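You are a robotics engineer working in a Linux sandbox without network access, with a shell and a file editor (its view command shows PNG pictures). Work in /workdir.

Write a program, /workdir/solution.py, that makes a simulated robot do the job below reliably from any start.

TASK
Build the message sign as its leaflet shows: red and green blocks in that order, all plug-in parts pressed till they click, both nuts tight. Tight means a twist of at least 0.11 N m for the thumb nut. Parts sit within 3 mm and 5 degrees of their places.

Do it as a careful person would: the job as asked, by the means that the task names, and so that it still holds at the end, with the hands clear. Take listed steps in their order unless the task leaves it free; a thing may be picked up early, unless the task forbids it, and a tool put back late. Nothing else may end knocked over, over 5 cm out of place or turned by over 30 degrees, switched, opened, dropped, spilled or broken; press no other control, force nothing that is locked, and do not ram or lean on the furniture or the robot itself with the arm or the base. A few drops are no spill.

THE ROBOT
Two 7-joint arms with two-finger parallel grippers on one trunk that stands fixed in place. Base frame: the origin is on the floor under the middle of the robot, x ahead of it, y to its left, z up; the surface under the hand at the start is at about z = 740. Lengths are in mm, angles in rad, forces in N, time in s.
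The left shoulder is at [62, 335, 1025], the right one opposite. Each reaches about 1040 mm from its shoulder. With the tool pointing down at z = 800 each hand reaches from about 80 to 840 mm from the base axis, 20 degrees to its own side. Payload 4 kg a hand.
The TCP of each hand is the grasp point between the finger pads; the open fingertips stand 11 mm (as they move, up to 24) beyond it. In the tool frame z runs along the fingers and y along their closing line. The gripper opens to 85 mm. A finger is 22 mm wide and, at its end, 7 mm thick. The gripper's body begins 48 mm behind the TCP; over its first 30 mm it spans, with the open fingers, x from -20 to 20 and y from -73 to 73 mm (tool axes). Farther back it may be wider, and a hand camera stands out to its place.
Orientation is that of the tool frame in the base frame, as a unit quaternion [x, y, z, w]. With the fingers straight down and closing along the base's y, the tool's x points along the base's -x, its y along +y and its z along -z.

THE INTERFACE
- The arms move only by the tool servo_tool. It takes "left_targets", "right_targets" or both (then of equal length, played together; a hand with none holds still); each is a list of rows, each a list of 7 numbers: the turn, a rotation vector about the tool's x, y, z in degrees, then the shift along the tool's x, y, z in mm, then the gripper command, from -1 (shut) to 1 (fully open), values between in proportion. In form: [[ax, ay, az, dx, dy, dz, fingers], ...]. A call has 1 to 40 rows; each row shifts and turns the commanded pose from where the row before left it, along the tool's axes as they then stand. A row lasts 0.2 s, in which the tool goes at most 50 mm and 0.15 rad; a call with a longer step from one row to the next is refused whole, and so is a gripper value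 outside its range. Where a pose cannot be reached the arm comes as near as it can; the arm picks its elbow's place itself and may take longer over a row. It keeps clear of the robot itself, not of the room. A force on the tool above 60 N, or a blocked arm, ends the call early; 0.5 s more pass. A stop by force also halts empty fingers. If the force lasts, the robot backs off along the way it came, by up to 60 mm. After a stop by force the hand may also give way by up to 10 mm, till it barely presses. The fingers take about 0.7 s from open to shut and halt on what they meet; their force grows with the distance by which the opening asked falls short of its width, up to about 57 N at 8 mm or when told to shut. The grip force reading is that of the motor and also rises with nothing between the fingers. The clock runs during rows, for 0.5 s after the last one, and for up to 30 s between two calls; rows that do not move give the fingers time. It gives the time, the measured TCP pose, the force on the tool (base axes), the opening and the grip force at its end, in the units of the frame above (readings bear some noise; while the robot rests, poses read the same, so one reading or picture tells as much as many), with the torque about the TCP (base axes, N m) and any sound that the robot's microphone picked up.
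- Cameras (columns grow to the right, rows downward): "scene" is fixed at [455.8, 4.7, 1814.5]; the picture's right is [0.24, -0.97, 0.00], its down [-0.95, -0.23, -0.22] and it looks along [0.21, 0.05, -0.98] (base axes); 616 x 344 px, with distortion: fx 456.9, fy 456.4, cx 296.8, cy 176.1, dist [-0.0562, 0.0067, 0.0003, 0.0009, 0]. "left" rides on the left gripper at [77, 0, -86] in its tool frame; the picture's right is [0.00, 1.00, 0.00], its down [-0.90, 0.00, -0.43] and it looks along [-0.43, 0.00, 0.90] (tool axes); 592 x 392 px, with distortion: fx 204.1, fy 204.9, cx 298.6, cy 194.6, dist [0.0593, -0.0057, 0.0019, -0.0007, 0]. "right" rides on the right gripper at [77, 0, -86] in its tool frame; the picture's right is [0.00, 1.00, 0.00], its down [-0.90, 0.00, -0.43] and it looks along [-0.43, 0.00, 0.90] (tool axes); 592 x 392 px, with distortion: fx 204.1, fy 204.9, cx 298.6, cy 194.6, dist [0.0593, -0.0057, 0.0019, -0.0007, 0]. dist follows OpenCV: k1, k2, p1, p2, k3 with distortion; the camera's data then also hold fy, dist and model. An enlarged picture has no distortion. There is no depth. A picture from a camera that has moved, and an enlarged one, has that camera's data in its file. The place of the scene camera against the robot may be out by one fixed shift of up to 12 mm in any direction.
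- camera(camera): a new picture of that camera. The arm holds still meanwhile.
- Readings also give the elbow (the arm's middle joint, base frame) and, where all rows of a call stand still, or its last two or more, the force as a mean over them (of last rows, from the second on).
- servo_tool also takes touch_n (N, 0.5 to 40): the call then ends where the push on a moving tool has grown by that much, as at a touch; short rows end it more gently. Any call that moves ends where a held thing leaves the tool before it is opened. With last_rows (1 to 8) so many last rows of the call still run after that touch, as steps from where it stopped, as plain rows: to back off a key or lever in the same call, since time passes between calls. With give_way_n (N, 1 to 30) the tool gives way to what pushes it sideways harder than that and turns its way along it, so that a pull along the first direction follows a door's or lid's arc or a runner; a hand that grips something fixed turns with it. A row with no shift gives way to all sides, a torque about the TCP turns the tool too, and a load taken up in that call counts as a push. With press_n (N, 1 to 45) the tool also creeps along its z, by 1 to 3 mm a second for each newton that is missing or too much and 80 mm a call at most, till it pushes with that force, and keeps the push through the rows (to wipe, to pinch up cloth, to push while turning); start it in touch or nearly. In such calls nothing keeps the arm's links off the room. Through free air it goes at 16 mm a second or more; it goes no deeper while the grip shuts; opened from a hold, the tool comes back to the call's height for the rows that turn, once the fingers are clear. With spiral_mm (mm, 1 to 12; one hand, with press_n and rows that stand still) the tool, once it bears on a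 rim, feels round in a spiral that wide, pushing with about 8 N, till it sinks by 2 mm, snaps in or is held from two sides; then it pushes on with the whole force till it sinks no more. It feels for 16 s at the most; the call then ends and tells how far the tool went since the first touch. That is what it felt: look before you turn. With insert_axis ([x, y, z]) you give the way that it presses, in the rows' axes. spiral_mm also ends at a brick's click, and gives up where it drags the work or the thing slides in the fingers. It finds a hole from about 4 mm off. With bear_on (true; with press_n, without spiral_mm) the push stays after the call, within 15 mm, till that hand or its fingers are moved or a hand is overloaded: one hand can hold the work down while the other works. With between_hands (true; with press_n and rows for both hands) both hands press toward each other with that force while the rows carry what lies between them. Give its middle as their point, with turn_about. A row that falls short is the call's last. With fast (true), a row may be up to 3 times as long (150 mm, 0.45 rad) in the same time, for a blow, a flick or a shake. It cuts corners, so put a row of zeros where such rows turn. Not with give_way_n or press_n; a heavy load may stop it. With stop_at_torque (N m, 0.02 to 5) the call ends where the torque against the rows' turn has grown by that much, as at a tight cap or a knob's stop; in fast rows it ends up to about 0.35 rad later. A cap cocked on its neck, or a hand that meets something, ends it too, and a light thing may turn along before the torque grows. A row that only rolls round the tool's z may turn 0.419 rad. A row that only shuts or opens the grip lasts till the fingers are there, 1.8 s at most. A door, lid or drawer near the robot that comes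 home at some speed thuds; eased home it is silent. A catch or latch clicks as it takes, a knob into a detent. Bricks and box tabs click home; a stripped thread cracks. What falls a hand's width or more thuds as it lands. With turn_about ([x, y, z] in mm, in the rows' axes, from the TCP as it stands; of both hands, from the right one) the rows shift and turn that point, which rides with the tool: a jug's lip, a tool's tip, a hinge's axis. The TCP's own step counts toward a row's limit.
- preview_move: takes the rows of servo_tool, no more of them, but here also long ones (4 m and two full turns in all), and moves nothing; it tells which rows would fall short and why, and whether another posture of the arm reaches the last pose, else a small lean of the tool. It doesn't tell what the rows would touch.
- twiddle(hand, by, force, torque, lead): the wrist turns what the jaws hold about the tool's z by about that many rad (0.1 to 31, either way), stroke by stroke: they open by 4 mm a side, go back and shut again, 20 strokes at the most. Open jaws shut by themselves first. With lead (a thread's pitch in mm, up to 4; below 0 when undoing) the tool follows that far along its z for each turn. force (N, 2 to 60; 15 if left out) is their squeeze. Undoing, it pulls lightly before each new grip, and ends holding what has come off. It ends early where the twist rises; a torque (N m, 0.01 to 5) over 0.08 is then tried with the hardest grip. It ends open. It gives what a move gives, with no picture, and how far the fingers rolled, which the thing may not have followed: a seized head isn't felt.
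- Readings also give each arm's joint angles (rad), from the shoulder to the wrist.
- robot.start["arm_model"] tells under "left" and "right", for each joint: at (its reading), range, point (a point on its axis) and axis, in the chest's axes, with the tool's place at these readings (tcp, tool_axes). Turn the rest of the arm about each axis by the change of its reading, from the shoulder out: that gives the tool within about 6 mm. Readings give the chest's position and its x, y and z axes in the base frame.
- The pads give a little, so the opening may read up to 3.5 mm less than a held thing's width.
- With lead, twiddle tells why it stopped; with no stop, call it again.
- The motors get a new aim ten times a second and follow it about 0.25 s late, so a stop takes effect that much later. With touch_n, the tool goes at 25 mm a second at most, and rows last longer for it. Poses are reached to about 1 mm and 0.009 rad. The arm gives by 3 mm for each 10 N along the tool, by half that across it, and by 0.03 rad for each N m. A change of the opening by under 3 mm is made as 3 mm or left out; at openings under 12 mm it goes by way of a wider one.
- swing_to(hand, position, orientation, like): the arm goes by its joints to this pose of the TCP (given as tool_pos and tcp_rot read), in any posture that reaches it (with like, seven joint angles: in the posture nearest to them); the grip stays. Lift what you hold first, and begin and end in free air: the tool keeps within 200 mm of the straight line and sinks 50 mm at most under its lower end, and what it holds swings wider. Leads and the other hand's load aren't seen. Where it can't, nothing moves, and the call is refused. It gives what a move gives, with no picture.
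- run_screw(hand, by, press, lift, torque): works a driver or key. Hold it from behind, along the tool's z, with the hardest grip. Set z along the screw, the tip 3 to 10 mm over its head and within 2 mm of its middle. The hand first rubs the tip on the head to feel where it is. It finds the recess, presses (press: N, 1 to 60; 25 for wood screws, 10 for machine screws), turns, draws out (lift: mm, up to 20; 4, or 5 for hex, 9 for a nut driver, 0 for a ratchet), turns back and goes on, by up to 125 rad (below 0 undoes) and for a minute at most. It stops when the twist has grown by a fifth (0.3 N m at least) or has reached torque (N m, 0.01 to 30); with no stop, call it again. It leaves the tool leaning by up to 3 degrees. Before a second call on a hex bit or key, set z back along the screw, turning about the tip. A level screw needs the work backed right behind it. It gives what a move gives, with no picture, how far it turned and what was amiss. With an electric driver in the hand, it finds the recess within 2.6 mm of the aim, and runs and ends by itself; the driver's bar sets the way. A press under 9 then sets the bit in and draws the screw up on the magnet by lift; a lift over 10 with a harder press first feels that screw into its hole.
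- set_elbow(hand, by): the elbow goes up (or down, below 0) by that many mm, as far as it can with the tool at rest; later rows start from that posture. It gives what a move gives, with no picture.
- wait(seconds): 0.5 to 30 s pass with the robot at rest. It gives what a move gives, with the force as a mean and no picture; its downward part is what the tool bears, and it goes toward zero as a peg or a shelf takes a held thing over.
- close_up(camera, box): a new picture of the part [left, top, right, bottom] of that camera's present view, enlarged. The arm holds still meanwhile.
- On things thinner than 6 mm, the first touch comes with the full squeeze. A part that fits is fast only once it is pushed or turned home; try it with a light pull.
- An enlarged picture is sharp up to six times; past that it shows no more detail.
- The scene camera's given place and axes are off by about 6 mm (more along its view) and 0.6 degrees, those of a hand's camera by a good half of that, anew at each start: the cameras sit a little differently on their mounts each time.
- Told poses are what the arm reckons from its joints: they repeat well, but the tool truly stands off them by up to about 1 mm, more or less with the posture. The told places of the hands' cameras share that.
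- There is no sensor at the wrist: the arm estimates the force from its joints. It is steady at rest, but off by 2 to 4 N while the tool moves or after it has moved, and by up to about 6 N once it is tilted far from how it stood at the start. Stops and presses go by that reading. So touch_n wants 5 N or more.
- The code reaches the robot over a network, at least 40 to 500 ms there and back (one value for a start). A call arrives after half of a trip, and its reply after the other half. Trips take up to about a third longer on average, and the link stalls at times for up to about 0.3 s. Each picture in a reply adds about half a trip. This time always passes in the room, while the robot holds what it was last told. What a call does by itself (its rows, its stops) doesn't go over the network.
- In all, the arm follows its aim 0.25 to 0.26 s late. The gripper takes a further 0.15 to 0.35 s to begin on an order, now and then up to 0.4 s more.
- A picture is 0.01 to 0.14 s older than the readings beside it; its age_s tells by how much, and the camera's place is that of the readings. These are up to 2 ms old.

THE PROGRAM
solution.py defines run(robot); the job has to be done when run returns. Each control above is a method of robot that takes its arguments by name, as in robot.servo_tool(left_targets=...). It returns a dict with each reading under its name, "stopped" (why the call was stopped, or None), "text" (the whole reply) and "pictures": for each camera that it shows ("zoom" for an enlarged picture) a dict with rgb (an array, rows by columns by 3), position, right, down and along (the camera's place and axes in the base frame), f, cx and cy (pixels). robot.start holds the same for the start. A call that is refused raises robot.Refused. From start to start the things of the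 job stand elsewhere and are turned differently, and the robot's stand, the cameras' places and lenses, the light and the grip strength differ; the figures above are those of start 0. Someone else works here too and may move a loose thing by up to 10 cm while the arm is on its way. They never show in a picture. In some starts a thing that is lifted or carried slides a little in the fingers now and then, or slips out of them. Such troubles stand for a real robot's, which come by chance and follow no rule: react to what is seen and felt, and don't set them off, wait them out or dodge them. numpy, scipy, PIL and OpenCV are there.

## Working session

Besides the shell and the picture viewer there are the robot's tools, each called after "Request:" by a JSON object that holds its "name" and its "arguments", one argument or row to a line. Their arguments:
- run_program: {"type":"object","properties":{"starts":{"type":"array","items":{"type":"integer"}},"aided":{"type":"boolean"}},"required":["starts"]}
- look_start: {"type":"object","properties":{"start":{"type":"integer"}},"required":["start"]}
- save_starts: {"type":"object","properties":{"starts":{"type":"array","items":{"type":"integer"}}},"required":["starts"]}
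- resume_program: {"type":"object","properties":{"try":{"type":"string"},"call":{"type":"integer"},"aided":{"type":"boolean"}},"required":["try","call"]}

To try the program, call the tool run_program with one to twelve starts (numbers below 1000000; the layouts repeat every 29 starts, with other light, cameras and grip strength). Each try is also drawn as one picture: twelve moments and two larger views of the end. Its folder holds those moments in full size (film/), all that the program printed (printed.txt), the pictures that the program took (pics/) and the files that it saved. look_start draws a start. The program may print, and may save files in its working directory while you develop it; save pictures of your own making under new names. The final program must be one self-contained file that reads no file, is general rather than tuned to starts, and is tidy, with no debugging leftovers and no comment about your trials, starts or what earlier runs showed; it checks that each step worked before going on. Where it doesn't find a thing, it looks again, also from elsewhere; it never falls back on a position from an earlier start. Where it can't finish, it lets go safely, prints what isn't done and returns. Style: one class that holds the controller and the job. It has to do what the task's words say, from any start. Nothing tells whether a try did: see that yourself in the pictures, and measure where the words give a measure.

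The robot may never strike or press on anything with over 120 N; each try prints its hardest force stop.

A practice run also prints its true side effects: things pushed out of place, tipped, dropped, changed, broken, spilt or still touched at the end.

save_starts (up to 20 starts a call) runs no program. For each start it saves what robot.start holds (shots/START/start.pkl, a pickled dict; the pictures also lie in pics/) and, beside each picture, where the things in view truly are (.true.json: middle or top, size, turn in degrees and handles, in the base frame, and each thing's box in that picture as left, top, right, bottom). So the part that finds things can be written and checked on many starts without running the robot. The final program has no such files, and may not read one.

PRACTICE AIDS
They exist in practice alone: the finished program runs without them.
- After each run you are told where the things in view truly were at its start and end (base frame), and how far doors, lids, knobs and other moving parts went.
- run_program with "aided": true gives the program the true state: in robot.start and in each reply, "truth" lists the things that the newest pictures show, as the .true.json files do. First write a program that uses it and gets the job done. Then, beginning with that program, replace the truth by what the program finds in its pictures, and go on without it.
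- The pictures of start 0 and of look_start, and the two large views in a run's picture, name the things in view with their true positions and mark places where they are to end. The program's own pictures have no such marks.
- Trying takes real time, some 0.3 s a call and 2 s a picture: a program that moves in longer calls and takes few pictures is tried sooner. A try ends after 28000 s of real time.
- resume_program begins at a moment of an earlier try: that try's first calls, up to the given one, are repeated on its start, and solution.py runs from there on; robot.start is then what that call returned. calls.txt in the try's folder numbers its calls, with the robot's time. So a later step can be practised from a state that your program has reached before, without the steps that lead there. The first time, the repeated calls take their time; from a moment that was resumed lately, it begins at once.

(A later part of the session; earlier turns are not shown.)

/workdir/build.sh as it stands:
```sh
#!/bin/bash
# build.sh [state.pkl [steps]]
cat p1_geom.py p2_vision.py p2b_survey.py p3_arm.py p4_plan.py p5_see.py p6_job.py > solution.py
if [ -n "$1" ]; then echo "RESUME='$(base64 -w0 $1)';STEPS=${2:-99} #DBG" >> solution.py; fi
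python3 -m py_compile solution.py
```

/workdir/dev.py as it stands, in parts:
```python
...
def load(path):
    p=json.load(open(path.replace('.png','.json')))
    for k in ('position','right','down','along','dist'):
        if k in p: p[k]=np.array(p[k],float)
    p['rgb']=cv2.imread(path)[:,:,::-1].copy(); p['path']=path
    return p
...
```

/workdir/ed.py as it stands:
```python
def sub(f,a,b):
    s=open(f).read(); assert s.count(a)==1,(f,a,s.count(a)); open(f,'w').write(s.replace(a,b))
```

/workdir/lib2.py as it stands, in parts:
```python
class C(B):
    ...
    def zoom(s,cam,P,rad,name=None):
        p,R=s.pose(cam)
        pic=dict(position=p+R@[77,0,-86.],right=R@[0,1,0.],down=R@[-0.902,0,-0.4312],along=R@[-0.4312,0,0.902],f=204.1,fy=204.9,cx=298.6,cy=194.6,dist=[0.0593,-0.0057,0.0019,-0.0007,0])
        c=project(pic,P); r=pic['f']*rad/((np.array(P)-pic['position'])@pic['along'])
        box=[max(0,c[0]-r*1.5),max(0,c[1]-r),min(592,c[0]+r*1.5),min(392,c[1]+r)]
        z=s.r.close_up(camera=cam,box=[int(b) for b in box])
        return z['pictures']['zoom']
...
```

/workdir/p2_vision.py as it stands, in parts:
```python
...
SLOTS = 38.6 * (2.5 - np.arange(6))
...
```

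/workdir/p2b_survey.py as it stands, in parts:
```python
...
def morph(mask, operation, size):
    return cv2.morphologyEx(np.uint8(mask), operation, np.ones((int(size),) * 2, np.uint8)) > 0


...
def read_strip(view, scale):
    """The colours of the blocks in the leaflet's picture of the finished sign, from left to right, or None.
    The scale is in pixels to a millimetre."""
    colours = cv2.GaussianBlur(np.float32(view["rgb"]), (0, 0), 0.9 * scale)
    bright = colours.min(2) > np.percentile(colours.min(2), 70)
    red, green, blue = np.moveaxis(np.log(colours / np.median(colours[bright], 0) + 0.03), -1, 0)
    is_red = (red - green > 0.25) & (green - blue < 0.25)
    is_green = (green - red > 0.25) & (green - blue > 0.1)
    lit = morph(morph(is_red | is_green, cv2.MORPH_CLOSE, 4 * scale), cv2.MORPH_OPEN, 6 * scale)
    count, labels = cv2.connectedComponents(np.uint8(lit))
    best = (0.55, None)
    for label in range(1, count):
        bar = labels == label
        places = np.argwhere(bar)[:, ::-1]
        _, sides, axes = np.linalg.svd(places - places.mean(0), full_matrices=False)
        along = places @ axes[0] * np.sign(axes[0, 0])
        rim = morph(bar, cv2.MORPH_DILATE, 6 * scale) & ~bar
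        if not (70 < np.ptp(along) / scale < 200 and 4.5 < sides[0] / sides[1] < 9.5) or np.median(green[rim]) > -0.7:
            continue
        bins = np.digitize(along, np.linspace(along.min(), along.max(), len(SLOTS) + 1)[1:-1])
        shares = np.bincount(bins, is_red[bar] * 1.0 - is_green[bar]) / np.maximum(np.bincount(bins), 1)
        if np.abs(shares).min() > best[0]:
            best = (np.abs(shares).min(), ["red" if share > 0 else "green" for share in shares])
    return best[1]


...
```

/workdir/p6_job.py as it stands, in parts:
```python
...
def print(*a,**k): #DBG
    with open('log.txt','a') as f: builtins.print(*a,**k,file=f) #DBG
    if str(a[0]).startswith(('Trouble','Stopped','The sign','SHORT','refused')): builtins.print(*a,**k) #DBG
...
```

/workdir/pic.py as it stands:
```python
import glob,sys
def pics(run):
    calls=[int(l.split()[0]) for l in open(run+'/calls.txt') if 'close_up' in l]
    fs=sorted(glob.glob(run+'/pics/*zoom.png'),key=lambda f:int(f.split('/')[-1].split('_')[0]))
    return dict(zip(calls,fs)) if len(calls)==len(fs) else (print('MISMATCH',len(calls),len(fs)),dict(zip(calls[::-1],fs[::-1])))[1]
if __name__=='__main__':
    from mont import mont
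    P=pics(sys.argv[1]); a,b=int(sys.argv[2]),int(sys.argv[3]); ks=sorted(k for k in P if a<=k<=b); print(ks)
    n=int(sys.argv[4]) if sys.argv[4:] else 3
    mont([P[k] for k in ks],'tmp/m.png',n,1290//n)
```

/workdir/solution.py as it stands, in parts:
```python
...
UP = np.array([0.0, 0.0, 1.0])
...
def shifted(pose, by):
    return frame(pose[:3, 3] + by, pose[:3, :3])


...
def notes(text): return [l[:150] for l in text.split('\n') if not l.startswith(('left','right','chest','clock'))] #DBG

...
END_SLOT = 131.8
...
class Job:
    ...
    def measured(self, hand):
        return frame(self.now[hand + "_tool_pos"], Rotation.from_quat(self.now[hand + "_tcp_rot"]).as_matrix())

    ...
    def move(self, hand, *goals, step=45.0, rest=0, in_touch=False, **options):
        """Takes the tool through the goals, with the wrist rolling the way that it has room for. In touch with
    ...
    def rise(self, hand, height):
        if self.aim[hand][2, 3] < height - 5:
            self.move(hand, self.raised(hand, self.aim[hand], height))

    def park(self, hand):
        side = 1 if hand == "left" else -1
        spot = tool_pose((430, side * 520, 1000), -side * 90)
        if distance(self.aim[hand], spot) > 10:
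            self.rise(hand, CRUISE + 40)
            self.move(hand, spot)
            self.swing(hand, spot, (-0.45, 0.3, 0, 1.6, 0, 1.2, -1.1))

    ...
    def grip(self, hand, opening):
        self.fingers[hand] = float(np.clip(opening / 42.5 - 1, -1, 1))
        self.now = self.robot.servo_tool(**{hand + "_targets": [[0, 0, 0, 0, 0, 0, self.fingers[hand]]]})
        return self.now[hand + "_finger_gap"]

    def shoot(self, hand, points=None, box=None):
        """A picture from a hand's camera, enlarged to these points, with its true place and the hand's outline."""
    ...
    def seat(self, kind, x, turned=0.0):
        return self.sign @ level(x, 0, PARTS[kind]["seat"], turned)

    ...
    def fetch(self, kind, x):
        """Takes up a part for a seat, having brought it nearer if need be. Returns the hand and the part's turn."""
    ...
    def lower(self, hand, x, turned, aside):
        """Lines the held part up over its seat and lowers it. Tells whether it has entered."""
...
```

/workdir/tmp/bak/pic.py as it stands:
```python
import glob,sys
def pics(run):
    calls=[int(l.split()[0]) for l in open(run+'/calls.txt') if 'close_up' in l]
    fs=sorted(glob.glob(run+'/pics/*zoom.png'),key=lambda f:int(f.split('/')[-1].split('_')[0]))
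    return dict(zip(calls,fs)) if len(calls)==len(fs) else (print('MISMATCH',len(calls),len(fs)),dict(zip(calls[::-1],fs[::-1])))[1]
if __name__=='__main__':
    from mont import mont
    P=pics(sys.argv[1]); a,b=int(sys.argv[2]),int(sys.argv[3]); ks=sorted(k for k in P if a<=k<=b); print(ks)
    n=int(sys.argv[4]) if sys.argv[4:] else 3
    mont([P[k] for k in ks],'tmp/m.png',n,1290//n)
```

View /workdir/tmp/m.png

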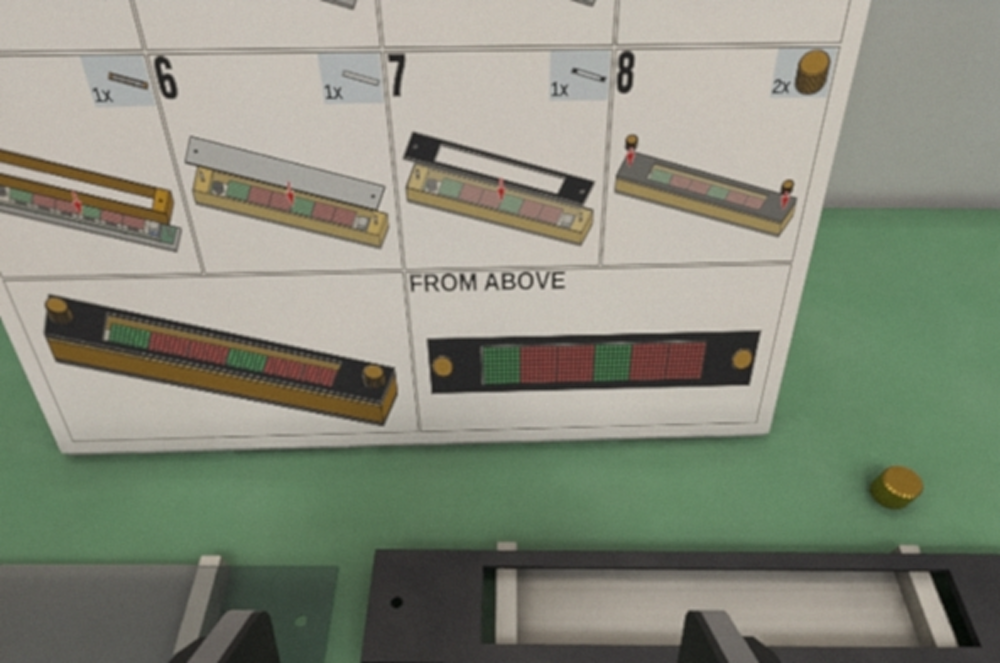

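```bash
cd /workdir && cat px; cat > tmp/l1.py <<'EOF'
import json
from PIL import Image
f='runs/057_start125/pics/031_zoom'
v=json.load(open(f+'.json')); v['rgb']=np.array(Image.open(f+'.png').convert('RGB'))
scale=v['f']/340; print(scale, v['rgb'].shape)
colours = cv2.GaussianBlur(np.float32(v["rgb"]), (0, 0), 0.9 * scale)
bright = colours.min(2) > np.percentile(colours.min(2), 70)
red, green, blue = np.moveaxis(np.log(colours / np.median(colours[bright], 0) + 0.03), -1, 0)
is_red = (red - green > 0.25) & (green - blue < 0.25)
is_green = (green - red > 0.25) & (green - blue > 0.1)
lit = morph(morph(is_red | is_green, cv2.MORPH_CLOSE, 4 * scale), cv2.MORPH_OPEN, 6 * scale)
count, labels = cv2.connectedComponents(np.uint8(lit))
for label in range(1, count):
    bar = labels == label
    places = np.argwhere(bar)[:, ::-1]
    _, sides, axes = np.linalg.svd(places - places.mean(0), full_matrices=False)
    along = places @ axes[0] * np.sign(axes[0, 0])
    rim = morph(bar, cv2.MORPH_DILATE, 6 * scale) & ~bar
    bins = np.digitize(along, np.linspace(along.min(), along.max(), len(SLOTS) + 1)[1:-1])
    shares = np.bincount(bins, is_red[bar] * 1.0 - is_green[bar]) / np.maximum(np.bincount(bins), 1)
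    print(label, places.mean(0).round(), round(np.ptp(along)/scale), round(sides[0]/sides[1],1), round(np.median(green[rim]),2), shares.round(2))
out=np.dstack([is_red*255,is_green*255,lit*120]).astype(np.uint8); Image.fromarray(out).save('tmp/m.png')
EOF
./px tmp/l1.py
```

```text
#!/bin/bash
cd /workdir; PYTHONPATH=/workdir:$PYTHONPATH python3 "$@"Traceback (most recent call last):
  File "/workdir/tmp/l1.py", line 4, in <module>
    v=json.load(open(f+'.json')); v['rgb']=np.array(Image.open(f+'.png').convert('RGB'))
                                           ^^
NameError: name 'np' is not defined
```

View /workdir/tmp/m.png

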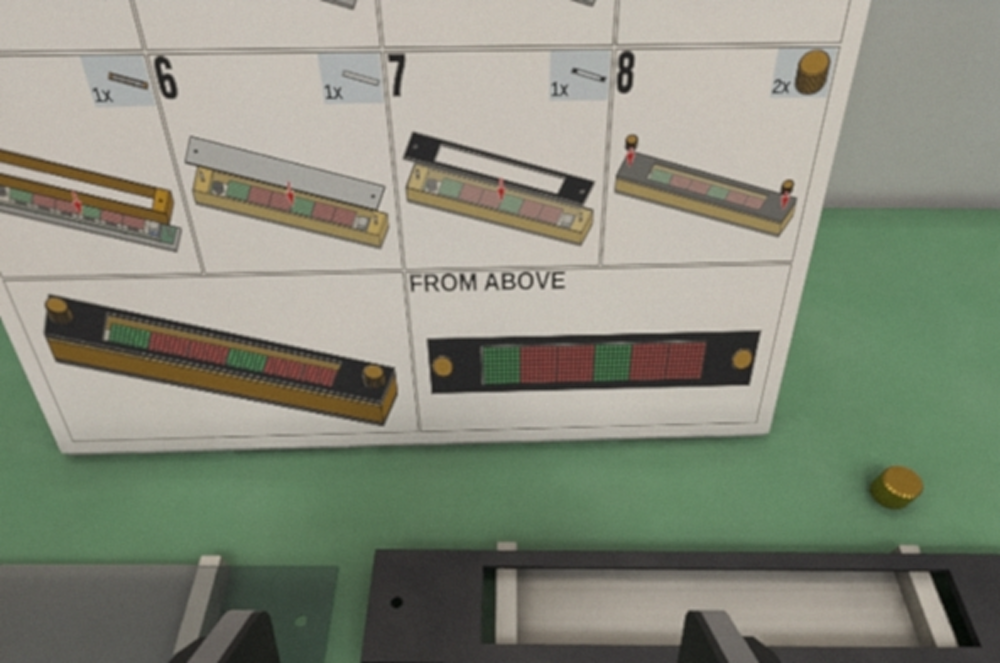

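```bash
cd /workdir && sed -i '1i from solution import *\nfrom builtins import print' tmp/l1.py && ./px tmp/l1.py
```

```text
0.9835294117647058 (393, 592, 3)
1 [162. 117.] 24 3.4 -0.6 [1.   1.   1.   0.96 1.   1.  ]
2 [ 42. 121.] 11 1.9 -0.68 [1. 1. 1. 1. 1. 1.]
3 [198. 126.] 21 3.2 -0.6 [1. 1. 1. 1. 1. 1.]
4 [353. 267.] 627 4.1 -0.65 [-1. -1. -1. -1. -1. -1.]
5 [ 68. 128.] 4 1.0 -0.73 [1. 1. 0. 1. 1. 1.]
6 [101. 204.] 71 6.6 -0.81 [-1.   -0.89  0.98  1.    1.    0.98]
7 [351. 215.] 134 6.1 -1.23 [-0.96  0.97  0.96 -0.88  0.99  1.  ]
8 [168. 218.] 65 6.3 -0.91 [-0.98 -0.95  0.95  1.    1.    1.  ]
9 [176. 368.] 7 1.1 -0.89 [-1. -1. -1. -1. -1. -1.]
10 [171. 387.] 4 1.0 -0.92 [-1.  -1.   0.  -1.  -1.  -0.8]
```

```bash
cd /workdir && cat > tmp/l2.py <<'EOF'
from solution import *
from builtins import print
import json,glob,os
from PIL import Image
def bars(v,scale):
    colours = cv2.GaussianBlur(np.float32(v["rgb"]), (0, 0), 0.9 * scale)
    bright = colours.min(2) > np.percentile(colours.min(2), 70)
    red, green, blue = np.moveaxis(np.log(colours / np.median(colours[bright], 0) + 0.03), -1, 0)
    is_red = (red - green > 0.25) & (green - blue < 0.25)
    is_green = (green - red > 0.25) & (green - blue > 0.1)
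    lit = morph(morph(is_red | is_green, cv2.MORPH_CLOSE, 4 * scale), cv2.MORPH_OPEN, 6 * scale)
    count, labels = cv2.connectedComponents(np.uint8(lit))
    out=[]
    for label in range(1, count):
        bar = labels == label
        places = np.argwhere(bar)[:, ::-1]
        _, sides, axes = np.linalg.svd(places - places.mean(0), full_matrices=False)
        along = places @ axes[0] * np.sign(axes[0, 0])
        rim = morph(bar, cv2.MORPH_DILATE, 6 * scale) & ~bar
        if not (50 < np.ptp(along) / scale < 250 and 3.5 < sides[0] / sides[1] < 12): continue
        bins = np.digitize(along, np.linspace(along.min(), along.max(), len(SLOTS) + 1)[1:-1])
        shares = np.bincount(bins, is_red[bar] * 1.0 - is_green[bar]) / np.maximum(np.bincount(bins), 1)
        out.append((round(np.ptp(along)/scale), round(float(sides[0]/sides[1]),1), round(float(np.percentile(green[rim],85)),2), round(float(np.abs(shares).min()),2), ''.join('R' if s>0 else 'G' for s in shares)))
    return sorted(out)[::-1]
for run in sorted(glob.glob('runs/0[345]*_start*')):
    if not os.path.exists(run+'/log.txt') or 'Blocks from' not in open(run+'/log.txt').read(): continue
    fs=sorted(glob.glob(run+'/pics/*zoom.png'),key=lambda f:int(f.split('/')[-1].split('_')[0]))
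    if len(fs)<9: continue
    f=fs[7][:-4]
    v=json.load(open(f+'.json')); v['rgb']=np.array(Image.open(f+'.png').convert('RGB'))
    print(run[5:], *[' '.join(map(str,b))+' |' for b in bars(v,v['f']/340)[:3]])
EOF
./px tmp/l2.py
```

```text
031_start10 143 5.8 -0.44 1.0 GGGGGG | 131 6.1 -0.87 0.88 GRRGRR |
031_start12 154 6.5 -0.42 1.0 GGGGGG | 129 6.0 -0.84 0.9 GRRGRR | 111 11.2 -0.61 0.07 RRRGRR |
031_start15 138 6.0 -0.41 1.0 GGGGGG | 130 6.1 -0.84 0.87 GRRGRR |
031_start26 123 5.9 -0.85 0.89 GRRGRR |
031_start27 135 6.1 -0.88 0.91 GRRGRR | 64 6.5 -0.62 0.93 GGRRRR |
031_start28 141 4.2 -0.43 1.0 GGGGGG | 133 6.1 -0.85 0.9 GRRGRR | 64 6.3 -0.6 0.92 GGRRRR |
032_start33 130 6.0 -0.85 0.88 GRRGRR |
032_start36 137 6.4 -0.83 0.89 GRRGRR | 68 6.9 -0.61 0.89 RRRRGG |
032_start37 128 6.3 -0.85 0.91 GRRGRR | 91 9.3 -0.61 0.06 GRRRRG |
032_start43 130 6.0 -0.87 0.9 GRRGRR |
032_start52 134 6.3 -0.98 0.89 GRRGRR |
032_start53 130 6.2 -0.88 0.91 GRRGRR | 52 5.8 -0.41 0.99 GGGGGG |
032_start54 152 6.4 -0.41 0.99 GGGGGG | 143 5.7 -0.44 0.99 GGGGGG | 130 6.1 -0.87 0.86 GRRGRR |
032_start55 125 5.9 -0.84 0.86 GRRGRR | 121 4.3 -0.45 1.0 GGGGGG | 113 10.9 -0.6 0.1 RRRGRR |
034_start60 133 6.1 -0.92 0.86 GRRGRR |
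034_start62 133 6.1 -0.86 0.88 GRRGRR |
034_start63 135 6.1 -0.89 0.88 GRRGRR | 130 5.4 -0.42 0.99 GGGGGG | 118 11.6 -0.61 0.07 RRRGRR |
034_start64 143 3.7 -0.49 1.0 GGGGGG | 134 6.1 -0.84 0.9 GRRGRR | 66 6.7 -0.66 0.79 RRRRGG |
034_start67 132 6.1 -0.85 0.88 GRRGRR |
034_start69 133 6.2 -0.89 0.84 GRRGRR | 124 7.1 -0.45 1.0 GGGGGG | 59 6.4 -0.63 0.89 GGRRRR |
034_start71 135 8.3 -0.45 0.99 GGGGGG | 126 6.1 -0.89 0.9 GRRGRR | 92 8.9 -0.61 0.07 GRRRRG |
034_start74 134 6.2 -0.84 0.88 GRRGRR | 89 8.7 -0.61 0.18 GRRRRG |
034_start75 127 6.2 -0.86 0.88 GRRGRR |
034_start76 131 6.3 -0.83 0.9 GRRGRR | 67 6.8 -0.63 0.76 RRRRGG |
034_start77 131 6.0 -0.9 0.87 GRRGRR |
034_start78 134 6.2 -0.85 0.9 GRRGRR |
043_start101 127 6.0 -0.86 0.89 GRRGRR | 113 11.1 -0.61 0.08 RRRGRR |
043_start102 129 6.0 -0.85 0.89 GRRGRR |
043_start103 138 6.2 -0.84 0.87 GRRGRR |
043_start104 118 11.1 -0.64 0.07 RRRGRR |
043_start105 136 6.2 -0.82 0.9 GRRGRR | 115 11.2 -0.64 0.04 RRRGRR |
043_start106 142 5.2 -0.42 1.0 GGGGGG | 135 6.0 -0.84 0.88 GRRGRR | 66 6.2 -0.64 0.9 GGRRRR |
043_start107 129 6.0 -0.87 0.9 GRRGRR |
043_start108 123 5.9 -0.86 0.87 GRRGRR | 90 8.4 -0.59 0.05 GRRRRG |
043_start109 136 6.3 -0.88 0.86 GRRGRR |
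043_start110 136 6.2 -0.89 0.84 GRRGRR |
048_start103 138 6.2 -0.87 0.86 GRRGRR | 93 8.8 -0.61 0.12 GRRRRG |
048_start109 136 6.3 -0.87 0.91 GRRGRR | 65 6.5 -0.62 0.94 GGRRRR |
048_start111 130 6.1 -0.87 0.92 GRRGRR | 109 10.9 -0.6 0.0 RRGGRR |
048_start112 137 4.9 -0.41 0.92 GGGGGG | 135 4.6 -0.42 1.0 GGGGGG | 131 5.9 -0.86 0.9 GRRGRR |
048_start113 149 3.9 -0.44 1.0 GGGGGG |
048_start114 137 6.3 -0.87 0.89 GRRGRR | 113 11.6 -0.62 0.04 RRRGRR |
048_start115 130 6.3 -0.74 0.88 GRRGRR |
048_start116 133 6.0 -0.88 0.87 GRRGRR | 110 11.1 -0.64 0.03 RRGGRR |
048_start117 133 6.1 -0.88 0.89 GRRGRR | 115 5.3 -0.37 1.0 GGGGGG |
048_start118 134 6.2 -0.88 0.88 GRRGRR |
052_start111 130 6.1 -0.83 0.9 GRRGRR | 67 6.7 -0.6 0.88 GGRRRR | 63 6.2 -0.59 0.92 GGRRRR |
052_start113 156 3.5 -0.45 1.0 GGGGGG | 120 5.8 -0.86 0.91 GRRGRR | 67 6.4 -0.58 0.88 GGRRRR |
053_start103 138 6.2 -0.91 0.87 GRRGRR |
053_start112 143 3.8 -0.42 0.39 GGGGGG | 142 3.7 -0.45 1.0 GGGGGG | 130 5.9 -0.86 0.89 GRRGRR |
053_start114 137 6.3 -0.88 0.91 GRRGRR | 114 11.5 -0.61 0.0 RRGGRR |
053_start117 132 6.1 -0.85 0.89 GRRGRR | 112 5.8 -0.37 1.0 GGGGGG | 64 6.6 -0.65 0.86 GGRRRR |
054_start111 130 6.1 -0.81 0.89 GRRGRR |
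054_start113 156 3.6 -0.44 1.0 GGGGGG | 88 8.4 -0.59 0.11 GRRRRG |
054_start116 110 11.3 -0.64 0.01 RRGGRR | 110 5.0 -0.91 0.04 RRGGRR |
055_start111 130 6.1 -0.84 0.9 GRRGRR |
055_start113 156 3.5 -0.44 1.0 GGGGGG | 119 5.8 -0.85 0.88 GRRGRR | 64 6.2 -0.6 0.76 RRRRGG |
055_start116 132 6.0 -0.9 0.92 GRRGRR | 64 6.4 -0.63 0.92 GGRRRR |
055_start118 132 6.1 -0.87 0.89 GRRGRR | 83 8.9 -0.62 0.18 GRRRRG |
056_start101 127 6.0 -0.86 0.92 GRRGRR | 112 10.9 -0.61 0.12 RRRGRR |
056_start102 129 6.0 -0.88 0.87 GRRGRR |
056_start106 141 5.5 -0.44 1.0 GGGGGG | 135 6.0 -0.87 0.86 GRRGRR |
057_start119 132 6.1 -0.88 0.86 GRRGRR | 65 6.8 -0.62 0.86 GGRRRR |
057_start120 131 6.1 -0.91 0.88 GRRGRR | 91 9.2 -0.62 0.13 GRRRRG |
057_start121 150 5.1 -0.45 0.98 GGGGGG | 136 11.2 -0.44 1.0 GGGGGG | 129 6.1 -0.86 0.9 GRRGRR |
057_start122 167 5.0 -0.44 1.0 GGGGGG | 134 6.2 -0.89 0.9 GRRGRR |
057_start123 131 6.1 -0.84 0.87 GRRGRR | 86 9.0 -0.63 0.21 GRRRRG |
057_start124 131 6.1 -0.86 0.9 GRRGRR |
057_start125 134 6.1 -0.86 0.88 GRRGRR | 71 6.6 -0.62 0.89 GGRRRR | 65 6.3 -0.61 0.95 GGRRRR |
057_start126 153 4.7 -0.42 0.92 GGGGGG | 132 6.0 -0.84 0.86 GRRGRR | 68 6.5 -0.6 0.86 RRRRGG |
057_start127 136 9.2 -0.43 0.99 GGGGGG | 133 6.3 -0.88 0.88 GRRGRR | 105 11.5 -0.63 0.02 RRRGRR |
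057_start128 153 9.3 -0.4 1.0 GGGGGG | 130 5.9 -0.88 0.93 GRRGRR | 68 6.5 -0.62 0.81 RRRRGG |
057_start129 132 5.9 -0.47 1.0 GGGGGG | 123 6.2 -0.86 0.9 GRRGRR | 67 6.6 -0.61 0.89 GGRRRR |
057_start130 126 6.1 -0.82 0.91 GRRGRR | 111 11.3 -0.6 0.12 RRRGRR |
```

```bash
cd /workdir && sed -n 135,150p runs/057_start128/log.txt | cut -c1-200; for f in runs/057*/log.txt runs/053*/log.txt runs/048*/log.txt runs/043*/log.txt; do echo -n "${f:5:12} "; awk '/== step card/{p=1;next} /== step/{p=0} p&&/lower card/{printf "| L %s %s %s ", $(NF-3),$(NF-2),$(NF-1)} p&&/^  press/{printf "%s:%s ", $2, $NF}' $f | tr -d ']' | cut -c1-200; echo; done | grep -v '^$'
```

```text
lower card right [0.14 0.53 4.02] True False 
  press 12 False 12.0 [-3.2, -2.4] [ 0.1  0.4 -0.1]
  press 22 False 21.9 [-6.8, -4.5] [ 0.3  0.4 -0.2]
  press 33 False 32.5 [-10.0, -6.1] [ 0.3  0.3 -0.3]
  press 45 False 45.3 [-11.8, -7.3] [ 0.1 -0.  -1.4]
  press 45 False 45.8 [-9.5, -5.0] [-0.  -0.2 -1.6]
  press None False 47.0 [-6.9, -4.4] [-0.1 -0.3 -1.7]
  press None False 49.0 [-5.6, -3.7] [-0.2 -0.4 -1.8]
  press None False 53.0 [-6.6, -3.5] [-0.2 -0.5 -1.8]
  held 0.44 [-0.04 -0.    1.45] [-0.03  0.18 -0.04] [0.44, 0.22, 0.22, 0.21]
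  sign 0.99 [664.48  75.03 739.83] 81.82 [0.11 0.29 0.26]
lower card right [-0.25  0.25  5.18] True False 
  press 12 False 11.4 [-3.3, -1.2] [ 0.3  0.8 -0.9]
  press 22 False 22.3 [-6.3, -3.7] [ 0.3  0.8 -1.1]
  press 33 False 33.2 [-10.1, -5.1] [ 0.4  0.8 -1.1]
  press 45 False 44.5 [-11.0, -6.6] [ 0.3  0.7 -1.2]
057_start119 | L 4.3  True 12:-0.8 22:-4.7 
057_start120 | L 0.28 4.24 True 12:-0.3 22:-0.6 33:-4.8 
057_start121 | L 0.58 4.77 True 12:-0.5 22:-2.1 33:-5.2 
057_start122 | L -0.01 4.56 True 12:-0.4 22:-0.4 33:-0.6 45:-2.1 45:-2.2 None:-2.3 None:-2.3 None:-2.4 
057_start123 | L 0.36 3.64 True 12:-0.4 22:-4.8 
057_start124 | L 0.32 5.08 True 12: 22:-1.8 33:-2.4 45:-6.7 
057_start125 
057_start126 | L 4.  True 12:-1.1 22:-1.5 33:-4.8 
057_start127 | L 0.17 3.46 True 12:-1.6 22:-4.3 
057_start128 | L 0.53 4.02 True 12:-0.1 22:-0.2 33:-0.3 45:-1.4 45:-1.6 None:-1.7 None:-1.8 None:-1.8 | L 0.25 5.18 True 12:-0.9 22:-1.1 33:-1.1 45:-1.2 45:-1.3 None:-1.3 None:-1.4 None:-1.5 
057_start129 | L -0.03 4.47 True 12:-0.3 22:-1.5 33:-5.1 
057_start130 | L -0.2 3.88 True 12:-0.5 22:-0.5 33:-0.6 45:-1.2 45:-1.2 None:-1.3 None:-1.4 None:-1.5 
053_start103 | L 4.3  True 12:-0.4 22:-2.3 33:-4.8 
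053_start112 
053_start114 | L 0.47 5.22 True 12:-0.6 22:-2.6 33:-5.3 
053_start117 | L 0.3 4.53 True 12:-0.6 22:-2.4 33:-5.7 
048_start103 | L -0.01 4.14 True 12:-0.3 22:-2.3 33:-4.7 
048_start109 | L -0.03 5.24 True 12:-0.4 22:-2.3 33:-5.1 
048_start111 | L 0.29 5.02 True 12:-0.3 22:-1.8 33:-5.4 
048_start112 
048_start113 | L 4.6  True 12:-0.7 22:-2.8 33:-5.1 
048_start114 
048_start115 | L 0.32 5.12 True 12:-0.4 22:-1.6 33:-5.1 
048_start116 | L 0.06 5.44 True 12:-0.4 22:-1.4 33:-5.6 
048_start117 
048_start118 | L 0.92 4.07 True 12:-0.7 22:-2.6 33: 
043_start101 | L 0.3 4.02 True 
043_start102 | L 0.41 2.59 True 20:0.27 | L 2.3  True 20:0.28 | L 0.43 2.45 False 20:me' None:0.33 | L -0.22 2.91 True 20:me' 
043_start103 | L 0.47 4.42 True 
043_start104 | L -0.28 4.27 True 
043_start105 | L 0.2 4.65 True 20:me' None:0.22 | L 0.1 4.52 True 20:me' None:0.19 | L 4.6  True 20:me' None:0.24 | L 0.76 4.48 True 
043_start106 | L 0.36 5.23 True 
043_start107 | L -0.46 4.21 True 
043_start108 | L 0.61 4.72 True 
043_start109 
043_start110 | L 0.19 4.89 True 
```

```bash
cd /workdir && sed -n '/== step card/,/== step surround/p' runs/057_start130/log.txt | cut -c1-150; for f in runs/057*/log.txt runs/053*/log.txt runs/048*/log.txt; do echo -n "${f:5:12} "; awk '/== step card/{p=1;next} /== step/{p=0} p&&/^  taken/{t=$0} p&&/^  held/{h=$0} p&&/lower card/{l=$0} p&&/^  press.*True/{print t, "|", l, "|", $0}' $f | sed 's/  */ /g; s/lower card//; s/True False//' | cut -c1-200; echo; done | grep -v '^$' | grep taken; python3 pic.py runs/057_start128 380 412 2
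```

```text
== step card -132 t 464 call 282
  locate card 0.81 0.99 [ 472.5 -265.7  740. ] 169.98
  locate card 0.73 0.81 [ 472.6 -265.9  740.2] 169.95
pick card right 9.9 0 [-0.3 -0.1 -0.1] None
  taken 0.74 [ 0.12  0.   -0.  ] [-0.02 -0.02 -0.19]
  held 0.7 [-0.03 -0.   -0.32] [-0.02  0.1  -0.02] [0.7, 0.7, 0.21, 0.21]
  sign 0.99 [644.17  21.19 739.9 ] 82.8 [0.11 0.29 0.26]
lower card right [-0.02 -0.2   3.88] True False 
  press 12 False 11.5 [-4.4, -3.3] [ 0.2 -0.1 -0.5]
  press 22 False 22.3 [-8.4, -5.3] [ 0.2 -0.1 -0.5]
  press 33 False 33.3 [-9.5, -6.2] [ 0.2 -0.  -0.6]
  press 45 False 44.8 [-11.0, -6.9] [ 0.2 -0.3 -1.2]
  press 45 False 44.1 [-8.2, -5.4] [ 0.1 -0.4 -1.2]
  press None False 48.0 [-8.3, -5.6] [-0.  -0.5 -1.3]
  press None False 49.7 [-5.6, -4.2] [-0.1 -0.7 -1.4]
  press None False 53.9 [-5.5, -4.2] [-0.1 -0.7 -1.5]
== step surround 0 t 510 call 314
057_start119  taken 0.65 [ 0.54 0. -0.02] [0. 0.13 0.04] |  right [-0.02 0.07 4.3 ]  | press 22 True 22.0 [-7.1, -3.1] [ 0.6 0.7 -4.7]
057_start120  taken 0.78 [ 0.84 -0. -0. ] [ 0. -0.1 0. ] |  right [0.2 0.28 4.24]  | press 33 True 33.3 [-8.3, -2.9] [ 0.7 0.9 -4.8]
057_start121  taken 0.72 [ 0.81 0. -0.01] [ 0.01 -0.04 0.15] |  right [0.29 0.58 4.77]  | press 33 True 32.3 [-7.8, -4.0] [-0. 1. -5.2]
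057_start123  taken 0.7 [-0.91 -0. -0.02] [0.02 0.13 0.08] |  right [0.2 0.36 3.64]  | press 22 True 15.4 [-4.8, -1.7] [ 0.3 -0. -4.8]
057_start124  taken 0.71 [-0.72 -0. -0.01] [-0.06 0.14 -0.54] |  right [-0.41 0.32 5.08]  | press 45 True 44.7 [-10.5, -5.4] [ 0.3 -0.4 -6.7]
057_start126  taken 0.71 [ 0.14 0. -0.01] [-0. 0.13 0. ] |  right [-0.3 -0.02 4. ]  | press 33 True 33.1 [-10.4, -2.7] [-0.1 0. -4.8]
057_start127  taken 0.57 [-0.26 -0. -0.02] [0.03 0.07 0.21] |  right [-0.56 0.17 3.46]  | press 22 True 22.1 [-5.9, -1.4] [-0.1 0.3 -4.3]
057_start129  taken 0.47 [0.93 0. 0. ] [0.01 0.07 0.18] |  right [-0.08 -0.03 4.47]  | press 33 True 34.3 [-6.5, -2.7] [ 0. 0.5 -5.1]
053_start103  taken 0.72 [-0.53 -0. -0.01] [0. 0.02 0.05] |  right [ 0.07 -0.17 4.3 ]  | press 33 True 32.6 [-8.7, -2.9] [ 0. 0.2 -4.8]
053_start114  taken 0.49 [ 1.17 -0. 0.01] [-0. 0.08 -0.03] |  right [0.17 0.47 5.22]  | press 33 True 33.8 [-8.8, -6.3] [ 0.1 1. -5.3]
053_start117  taken 0.75 [ 0.74 0. -0.02] [0.02 0.02 0.26] |  right [-0.13 0.3 4.53]  | press 33 True 32.4 [-8.3, -3.4] [ 0.2 1. -5.7]
048_start103  taken 0.61 [-0.57 0. -0.01] [-0. 0.05 0.01] |  right [-0.14 -0.01 4.14]  | press 33 True 32.3 [-9.3, -2.8] [ 0.1 0.4 -4.7]
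048_start109  taken 0.49 [-1. 0. 0.01] [-0. 0.06 -0.04] |  right [-0.17 -0.03 5.24]  | press 33 True 33.2 [-8.9, -2.5] [-0. 0.6 -5.1]
048_start111  taken 0.76 [ 0.96 0. -0.02] [ 0.01 -0. 0.04] |  right [0.26 0.29 5.02]  | press 33 True 32.4 [-7.6, -4.9] [ 0.5 1. -5.4]
048_start113  taken 0.5 [ 1.05 -0. 0. ] [-0.03 0.07 -0.29] |  right [0.6 0.02 4.6 ]  | press 33 True 32.9 [-8.5, -4.3] [ 1.3 1.1 -5.1]
048_start115  taken 0.79 [ 0.79 -0. -0.04] [-0.05 0.24 -0.43] |  right [0.33 0.32 5.12]  | press 33 True 33.3 [-8.0, -1.9] [ 0.9 1.5 -5.1]
048_start116  taken 0.64 [ 0.26 -0. -0.02] [0.03 0.07 0.23] |  right [-0.01 0.06 5.44]  | press 33 True 32.9 [-8.2, -2.5] [-0.1 0.8 -5.6]
048_start118  taken 0.8 [ 1.07 -0. -0.04] [-0.02 0.23 -0.2 ] |  right [0.45 0.92 4.07]  | press 33 True 33.3 [-8.1, -3.1] [ 0.2 1.1 -5. ]
[380, 385, 405]
```

View /workdir/tmp/m.png

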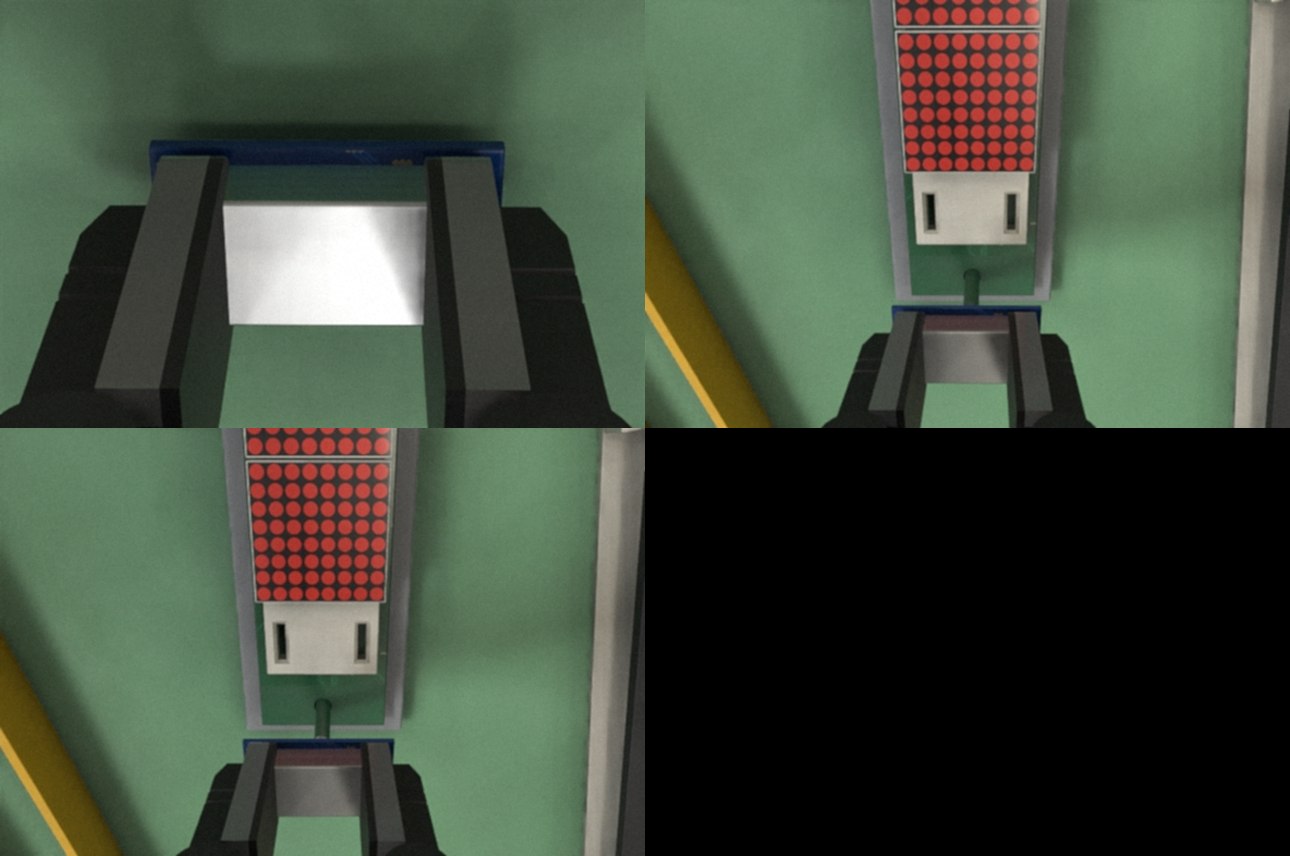

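```bash
cd /workdir && cat > tmp/e2.py <<'EOF'
from ed import sub
sub('p2b_survey.py','''    """The colours of the blocks in the leaflet's picture of the finished sign, from left to right, or None.
    The scale is in pixels to a millimetre."""''','''    """The colours of the blocks in the leaflet's picture of the sign from above, from left to right, or None.
    That is a long bar of clear colours, black all round. The scale is in pixels to a millimetre."""''')
sub('p2b_survey.py','''    best = (0.55, None)
''','')
sub('p2b_survey.py','''        if not (70 < np.ptp(along) / scale < 200 and 4.5 < sides[0] / sides[1] < 9.5) or np.median(green[rim]) > -0.7:
            continue
        bins = np.digitize(along, np.linspace(along.min(), along.max(), len(SLOTS) + 1)[1:-1])
        shares = np.bincount(bins, is_red[bar] * 1.0 - is_green[bar]) / np.maximum(np.bincount(bins), 1)
        if np.abs(shares).min() > best[0]:
            best = (np.abs(shares).min(), ["red" if share > 0 else "green" for share in shares])
    return best[1]
''','''        if 95 < np.ptp(along) / scale < 190 and 5 < sides[0] / sides[1] < 7.5 and np.percentile(green[rim], 85) < -0.68:
            bins = np.digitize(along, np.linspace(along.min(), along.max(), len(SLOTS) + 1)[1:-1])
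            shares = np.bincount(bins, is_red[bar] * 1.0 - is_green[bar]) / np.maximum(np.bincount(bins), 1)
            if np.abs(shares).min() > 0.65:
                return ["red" if share > 0 else "green" for share in shares]
    return None
''')
EOF
./px tmp/e2.py
cat > tmp/exp_probe.py <<'EOF'
def _install(self, kind, x):
    hand, turned = self.fetch(kind, x)
    self.feel_in = lambda hand, home: (self.move(hand, shifted(home, -UP), step=3, touch_n=6), self.move(hand, rest=3), print('PROBE', self.aside, (np.linalg.inv(self.seat(kind, x)) @ self.measured(hand) @ self.hold[hand])[:3,3].round(2), self.now[hand+'_ft_force'], 'snap' in self.heard))
    for aside in [(d, 0) for d in (0, .4, .8, 1.2, 1.6, -.4, -.8, -1.2)] + [(.6, d) for d in (-.8, -.4, .4, .8)]:
        self.aside = aside
        self.lower(hand, x, turned, aside)
        self.move(hand, shifted(self.aim[hand], 15 * UP), step=4)
Job.install = _install
Job.empty_hands = lambda self: None
Job.park = lambda self, hand, park=Job.park: None if hand in self.held else park(self, hand)
EOF
./build.sh runs/057_start130/state_282.pkl 1 && cat tmp/exp_probe.py >> solution.py
```

```text
(no output)
```

Request:
{"name": "resume_program", "arguments": {
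  "try": "057_start130",
  "call": 282
}}

```text
start 130: the program crashed; ended at 540 s after 54 calls; force stops 0; side effects: sign card is still touched; picture: runs/058_start130/film.png
truly, at the start (base frame, mm): sign back plate middle [644.0, 21.0, 764.0], turned -97.0 degrees; driver board middle [532.0, 202.0, 758.0], turned -93.0 degrees; sign surround middle [535.0, -175.0, 752.0], turned -92.0 degrees; sign window middle [796.0, 247.0, 755.0], turned -89.0 degrees; sign bezel middle [782.0, -139.0, 756.0], turned -96.0 degrees; green dot matrix block middle [690.0, 347.0, 747.0], turned -60.0 degrees; red dot matrix block middle [617.0, 252.0, 747.0], turned 18.0 degrees; red dot matrix block middle [611.0, -327.0, 747.0], turned 162.0 degrees; green dot matrix block middle [631.0, -198.0, 747.0], turned -53.0 degrees; red dot matrix block middle [607.0, 357.0, 747.0], turned 55.0 degrees; red dot matrix block middle [699.0, 254.0, 747.0], turned -105.0 degrees; controller card middle [473.0, -266.0, 747.0], turned -10.0 degrees; buzzer middle [470.0, -214.0, 748.0], turned -76.0 degrees; thumb nut middle [624.0, -386.0, 747.0], turned -179.0 degrees; thumb nut middle [524.0, -412.0, 747.0], turned 86.0 degrees; parts rest middle [532.0, 202.0, 747.0], turned -93.0 degrees
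truly, at the end (base frame, mm): sign back plate middle [644.0, 21.0, 764.0], turned -97.0 degrees; driver board middle [644.0, 21.0, 769.0], turned -97.0 degrees; sign surround middle [535.0, -175.0, 752.0], turned -92.0 degrees; sign window middle [796.0, 247.0, 755.0], turned -89.0 degrees; sign bezel middle [782.0, -139.0, 756.0], turned -96.0 degrees; green dot matrix block middle [656.0, 117.0, 766.0], turned -97.0 degrees; red dot matrix block middle [651.0, 79.0, 769.0], turned -97.0 degrees; red dot matrix block middle [636.0, -36.0, 780.0], turned -97.0 degrees; green dot matrix block middle [641.0, 2.0, 776.0], turned 83.0 degrees; red dot matrix block middle [632.0, -74.0, 783.0], turned -97.0 degrees; red dot matrix block middle [646.0, 41.0, 773.0], turned 83.0 degrees; controller card middle [573.0, -41.0, 975.0], turned -90.0 degrees; buzzer middle [660.0, 152.0, 763.0], turned -112.0 degrees; thumb nut middle [624.0, -386.0, 747.0], turned -179.0 degrees; thumb nut middle [524.0, -412.0, 747.0], turned 86.0 degrees; parts rest middle [532.0, 202.0, 747.0], turned -93.0 degrees
Trouble: the sign is not where it was.
SHORT left  [-0.5 89.2  0.9] 0.04826809934992931 85 [0.483, 0.574, -0.044, 1.225, 0.099, 1.222, -2.119] [265.1, 229.0, 1378.2] [0.4, 0.7, -0.1] []
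refused it found no way there; nothing moved
SHORT left  [-0.63 89.2   0.94] 0.0 85 [0.483, 0.574, -0.044, 1.225, 0.099, 1.222, -2.119] [265.1, 229.0, 1378.2] [0.2, 0.6, -0.1] []
Traceback (most recent call last):
  File "solution.py", line 1634, in run
    if RESUME: return resume(robot) #DBG
                      ~~~~~~^^^^^^^
  File "solution.py", line 1640, in resume
    j.steps=j.built+left[:STEPS]; j.prepare=lambda: None; j.run() #DBG
                                                          ~~~~~^^
  File "solution.py", line 1609, in run
    working = self.persist(self.next_step, self.look_again)
  File "solution.py", line 1600, in persist
    action()
    ~~~~~~^^
  File "solution.py", line 1577, in next_step
    self.snapshot(self.steps[len(self.built):]) #DBG
    ~~~~~~~~~~~~~^^^^^^^^^^^^^^^^^^^^^^^^^^^^^^
  File "solution.py", line 1618, in snapshot
    pickle.dump(({k:v for k,v in self.__dict__.items() if k not in('fallen','prepare','borrowed','grasp','robot','now','things','plate','pulled','held')},[(t.kind,t.pose,self.pulled.get(t)) for t in self.things],self.plate.pose,left),open(f'state_{self.robot.count}.pkl','wb')) #DBG
    ~~~~~~~~~~~^^^^^^^^^^^^^^^^^^^^^^^^^^^^^^^^^^^^^^^^^^^^^^^^^^^^^^^^^^^^^^^^^^^^^^^^^^^^^^^^^^^^^^^^^^^^^^^^^^^^^^^^^^^^^^^^^^^^^^^^^^^^^^^^^^^^^^^^^^^^^^^^^^^^^^^^^^^^^^^^^^^^^^^^^^^^^^^^^^^^^^^^^^^^^^^^^^^^^^^^^^^^^^^^^^^^^^^^^^^^^^^^^^^^^^^^^^^^^^^^^^^^^^^^^^^^^^^^^^^^^^
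AttributeError: Can't get local object '_install.<locals>.<lambda>'
```

```bash
cd /workdir && grep -E "PROBE|taken|sign" $(ls -d runs/* | tail -1)/log.txt | cut -c1-130
```

```text
  taken 0.74 [-0.05  0.    0.  ] [-0.02 -0.08 -0.22]
  sign 0.99 [644.14  21.03 739.9 ] 82.8 [0.11 0.29 0.26]
PROBE (0, 0) [-0.03 -0.27  3.95] [-1.0, -0.8, -2.2] False
  sign 0.24 [645.39  21.16 740.  ] 82.85 [0.23 0.53 0.29]
  sign 0.3 [643.43  21.95 740.01] 82.92 [0.39 0.45 0.29]
  sign 0.29 [644.5   25.58 740.01] 82.88 [0.47 0.41 0.29]
  sign 0.31 [643.44  21.67 740.01] 82.89 [0.44 0.47 0.29]
Trouble: the sign is not where it was.
```

```bash
cd /workdir && cat > tmp/exp_probe.py <<'EOF'
def _tr(self, hand):
    self.shoot(hand)
    for t in self.robot.truth or []:
        if 'card' in t['name'] or 'board' in t['name']: print('   TR', t['name'], t.get('middle'), t.get('turn'), {k:v for k,v in t.items() if k not in('name','middle','turn','box','size')})
def _feel(self, hand, home):
    kind='card'; x=-END_SLOT; hold=self.hold[hand]
    def rep(tag): print('PROBE', tag, (np.linalg.inv(self.seat(kind, x)) @ self.measured(hand) @ hold)[:3,3].round(2), self.now[hand+'_ft_force'], np.round(self.now[hand+'_torque'],2), 'snap' in self.heard, notes(self.heard)[:2])
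    rep('above')
    for z in (6,5.5,5,4.5,4,3.5,3,2.5,2):
        self.move(hand, shifted(home, z*UP), rest=4, in_touch=True); rep(z)
    _tr(self,hand)
    self.grip(hand, 27); self.move(hand, rest=3, in_touch=True); rep('open')
    _tr(self,hand)
    for f in (6,10,14,18,22,26,30,35,40,45):
        self.move(hand, rest=6, press_n=f); rep(f)
        if 'snap' in self.heard: break
    _tr(self,hand)
    self.held.clear(); self.rise(hand, 850)
    raise SystemExit
Job.feel_in = _feel
EOF
./build.sh runs/057_start130/state_282.pkl 1 && cat tmp/exp_probe.py >> solution.py && cat >> solution.py <<'EOF'
_run=run
def run(robot):
    try: _run(robot)
    except SystemExit: pass
EOF
tail -3 solution.py >/dev/null; python3 - <<'EOF'
import json,glob
f=glob.glob('/workdir/shots/*/pics/*.true.json')[0]; d=json.load(open(f)); print(str(d)[:500])
EOF
```

```text
{'time_s': 0.0, 'things': [{'name': 'sign back plate', 'centre': [679.0, -19.0, 764.0], 'size': [344.0, 58.0, 48.0], 'yaw': -93.0, 'tilt': 0, 'foot_top_z': [740.0, 788.0], 'box': [245, 118, 358, 207]}, {'name': 'driver board', 'centre': [501.0, 181.0, 758.0], 'size': [332.0, 44.0, 8.0], 'yaw': -89.0, 'tilt': 0, 'foot_top_z': [754.0, 762.0], 'box': [232, 211, 343, 313]}, {'name': 'sign surround', 'centre': [490.0, -225.0, 752.0], 'size': [344.0, 58.0, 24.0], 'yaw': -86.0, 'tilt': 0, 'foot_top_z':
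```

Request:
{"name": "resume_program", "arguments": {
  "try": "057_start130",
  "call": 282,
  "aided": true
}}

```text
start 130: the program ran to its end; ended at 531 s after 50 calls; force stops 0; side effects: none; picture: runs/059_start130/film.png
truly, at the start (base frame, mm): sign back plate middle [644.0, 21.0, 764.0], turned -97.0 degrees; driver board middle [532.0, 202.0, 758.0], turned -93.0 degrees; sign surround middle [535.0, -175.0, 752.0], turned -92.0 degrees; sign window middle [796.0, 247.0, 755.0], turned -89.0 degrees; sign bezel middle [782.0, -139.0, 756.0], turned -96.0 degrees; green dot matrix block middle [690.0, 347.0, 747.0], turned -60.0 degrees; red dot matrix block middle [617.0, 252.0, 747.0], turned 18.0 degrees; red dot matrix block middle [611.0, -327.0, 747.0], turned 162.0 degrees; green dot matrix block middle [631.0, -198.0, 747.0], turned -53.0 degrees; red dot matrix block middle [607.0, 357.0, 747.0], turned 55.0 degrees; red dot matrix block middle [699.0, 254.0, 747.0], turned -105.0 degrees; controller card middle [473.0, -266.0, 747.0], turned -10.0 degrees; buzzer middle [470.0, -214.0, 748.0], turned -76.0 degrees; thumb nut middle [624.0, -386.0, 747.0], turned -179.0 degrees; thumb nut middle [524.0, -412.0, 747.0], turned 86.0 degrees; parts rest middle [532.0, 202.0, 747.0], turned -93.0 degrees
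truly, at the end (base frame, mm): sign back plate middle [644.0, 21.0, 764.0], turned -97.0 degrees; driver board middle [644.0, 20.0, 756.0], turned -97.0 degrees; sign surround middle [535.0, -175.0, 752.0], turned -92.0 degrees; sign window middle [796.0, 247.0, 755.0], turned -89.0 degrees; sign bezel middle [782.0, -139.0, 756.0], turned -96.0 degrees; green dot matrix block middle [656.0, 117.0, 762.0], turned -97.0 degrees; red dot matrix block middle [651.0, 78.0, 762.0], turned -97.0 degrees; red dot matrix block middle [637.0, -37.0, 762.0], turned -97.0 degrees; green dot matrix block middle [642.0, 1.0, 762.0], turned 83.0 degrees; red dot matrix block middle [632.0, -76.0, 762.0], turned -97.0 degrees; red dot matrix block middle [647.0, 40.0, 762.0], turned 83.0 degrees; controller card middle [628.0, -110.0, 762.0], turned 83.0 degrees; buzzer middle [660.0, 151.0, 762.0], turned -112.0 degrees; thumb nut middle [624.0, -386.0, 747.0], turned -179.0 degrees; parts rest middle [782.0, -139.0, 747.0], turned -96.0 degrees; buzzer holder middle [690.0, -270.0, 745.0], turned -90.0 degrees
SHORT right stopped in row 2 (right hand): the held thing left the tool; the commanded pose is now the measured one [  0.41   0.27 -26.1 ] 0.2324748360503885 111 [0.096, 1.002, -0.623, 1.138, 0.565, 1.164, 0.733] [412.0, -303.1, 1254.8] [0.9, -1.8, -2.0] ['stopped in row 2 (right hand): the held thing left the tool; the commanded pose is now the measured one']
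```

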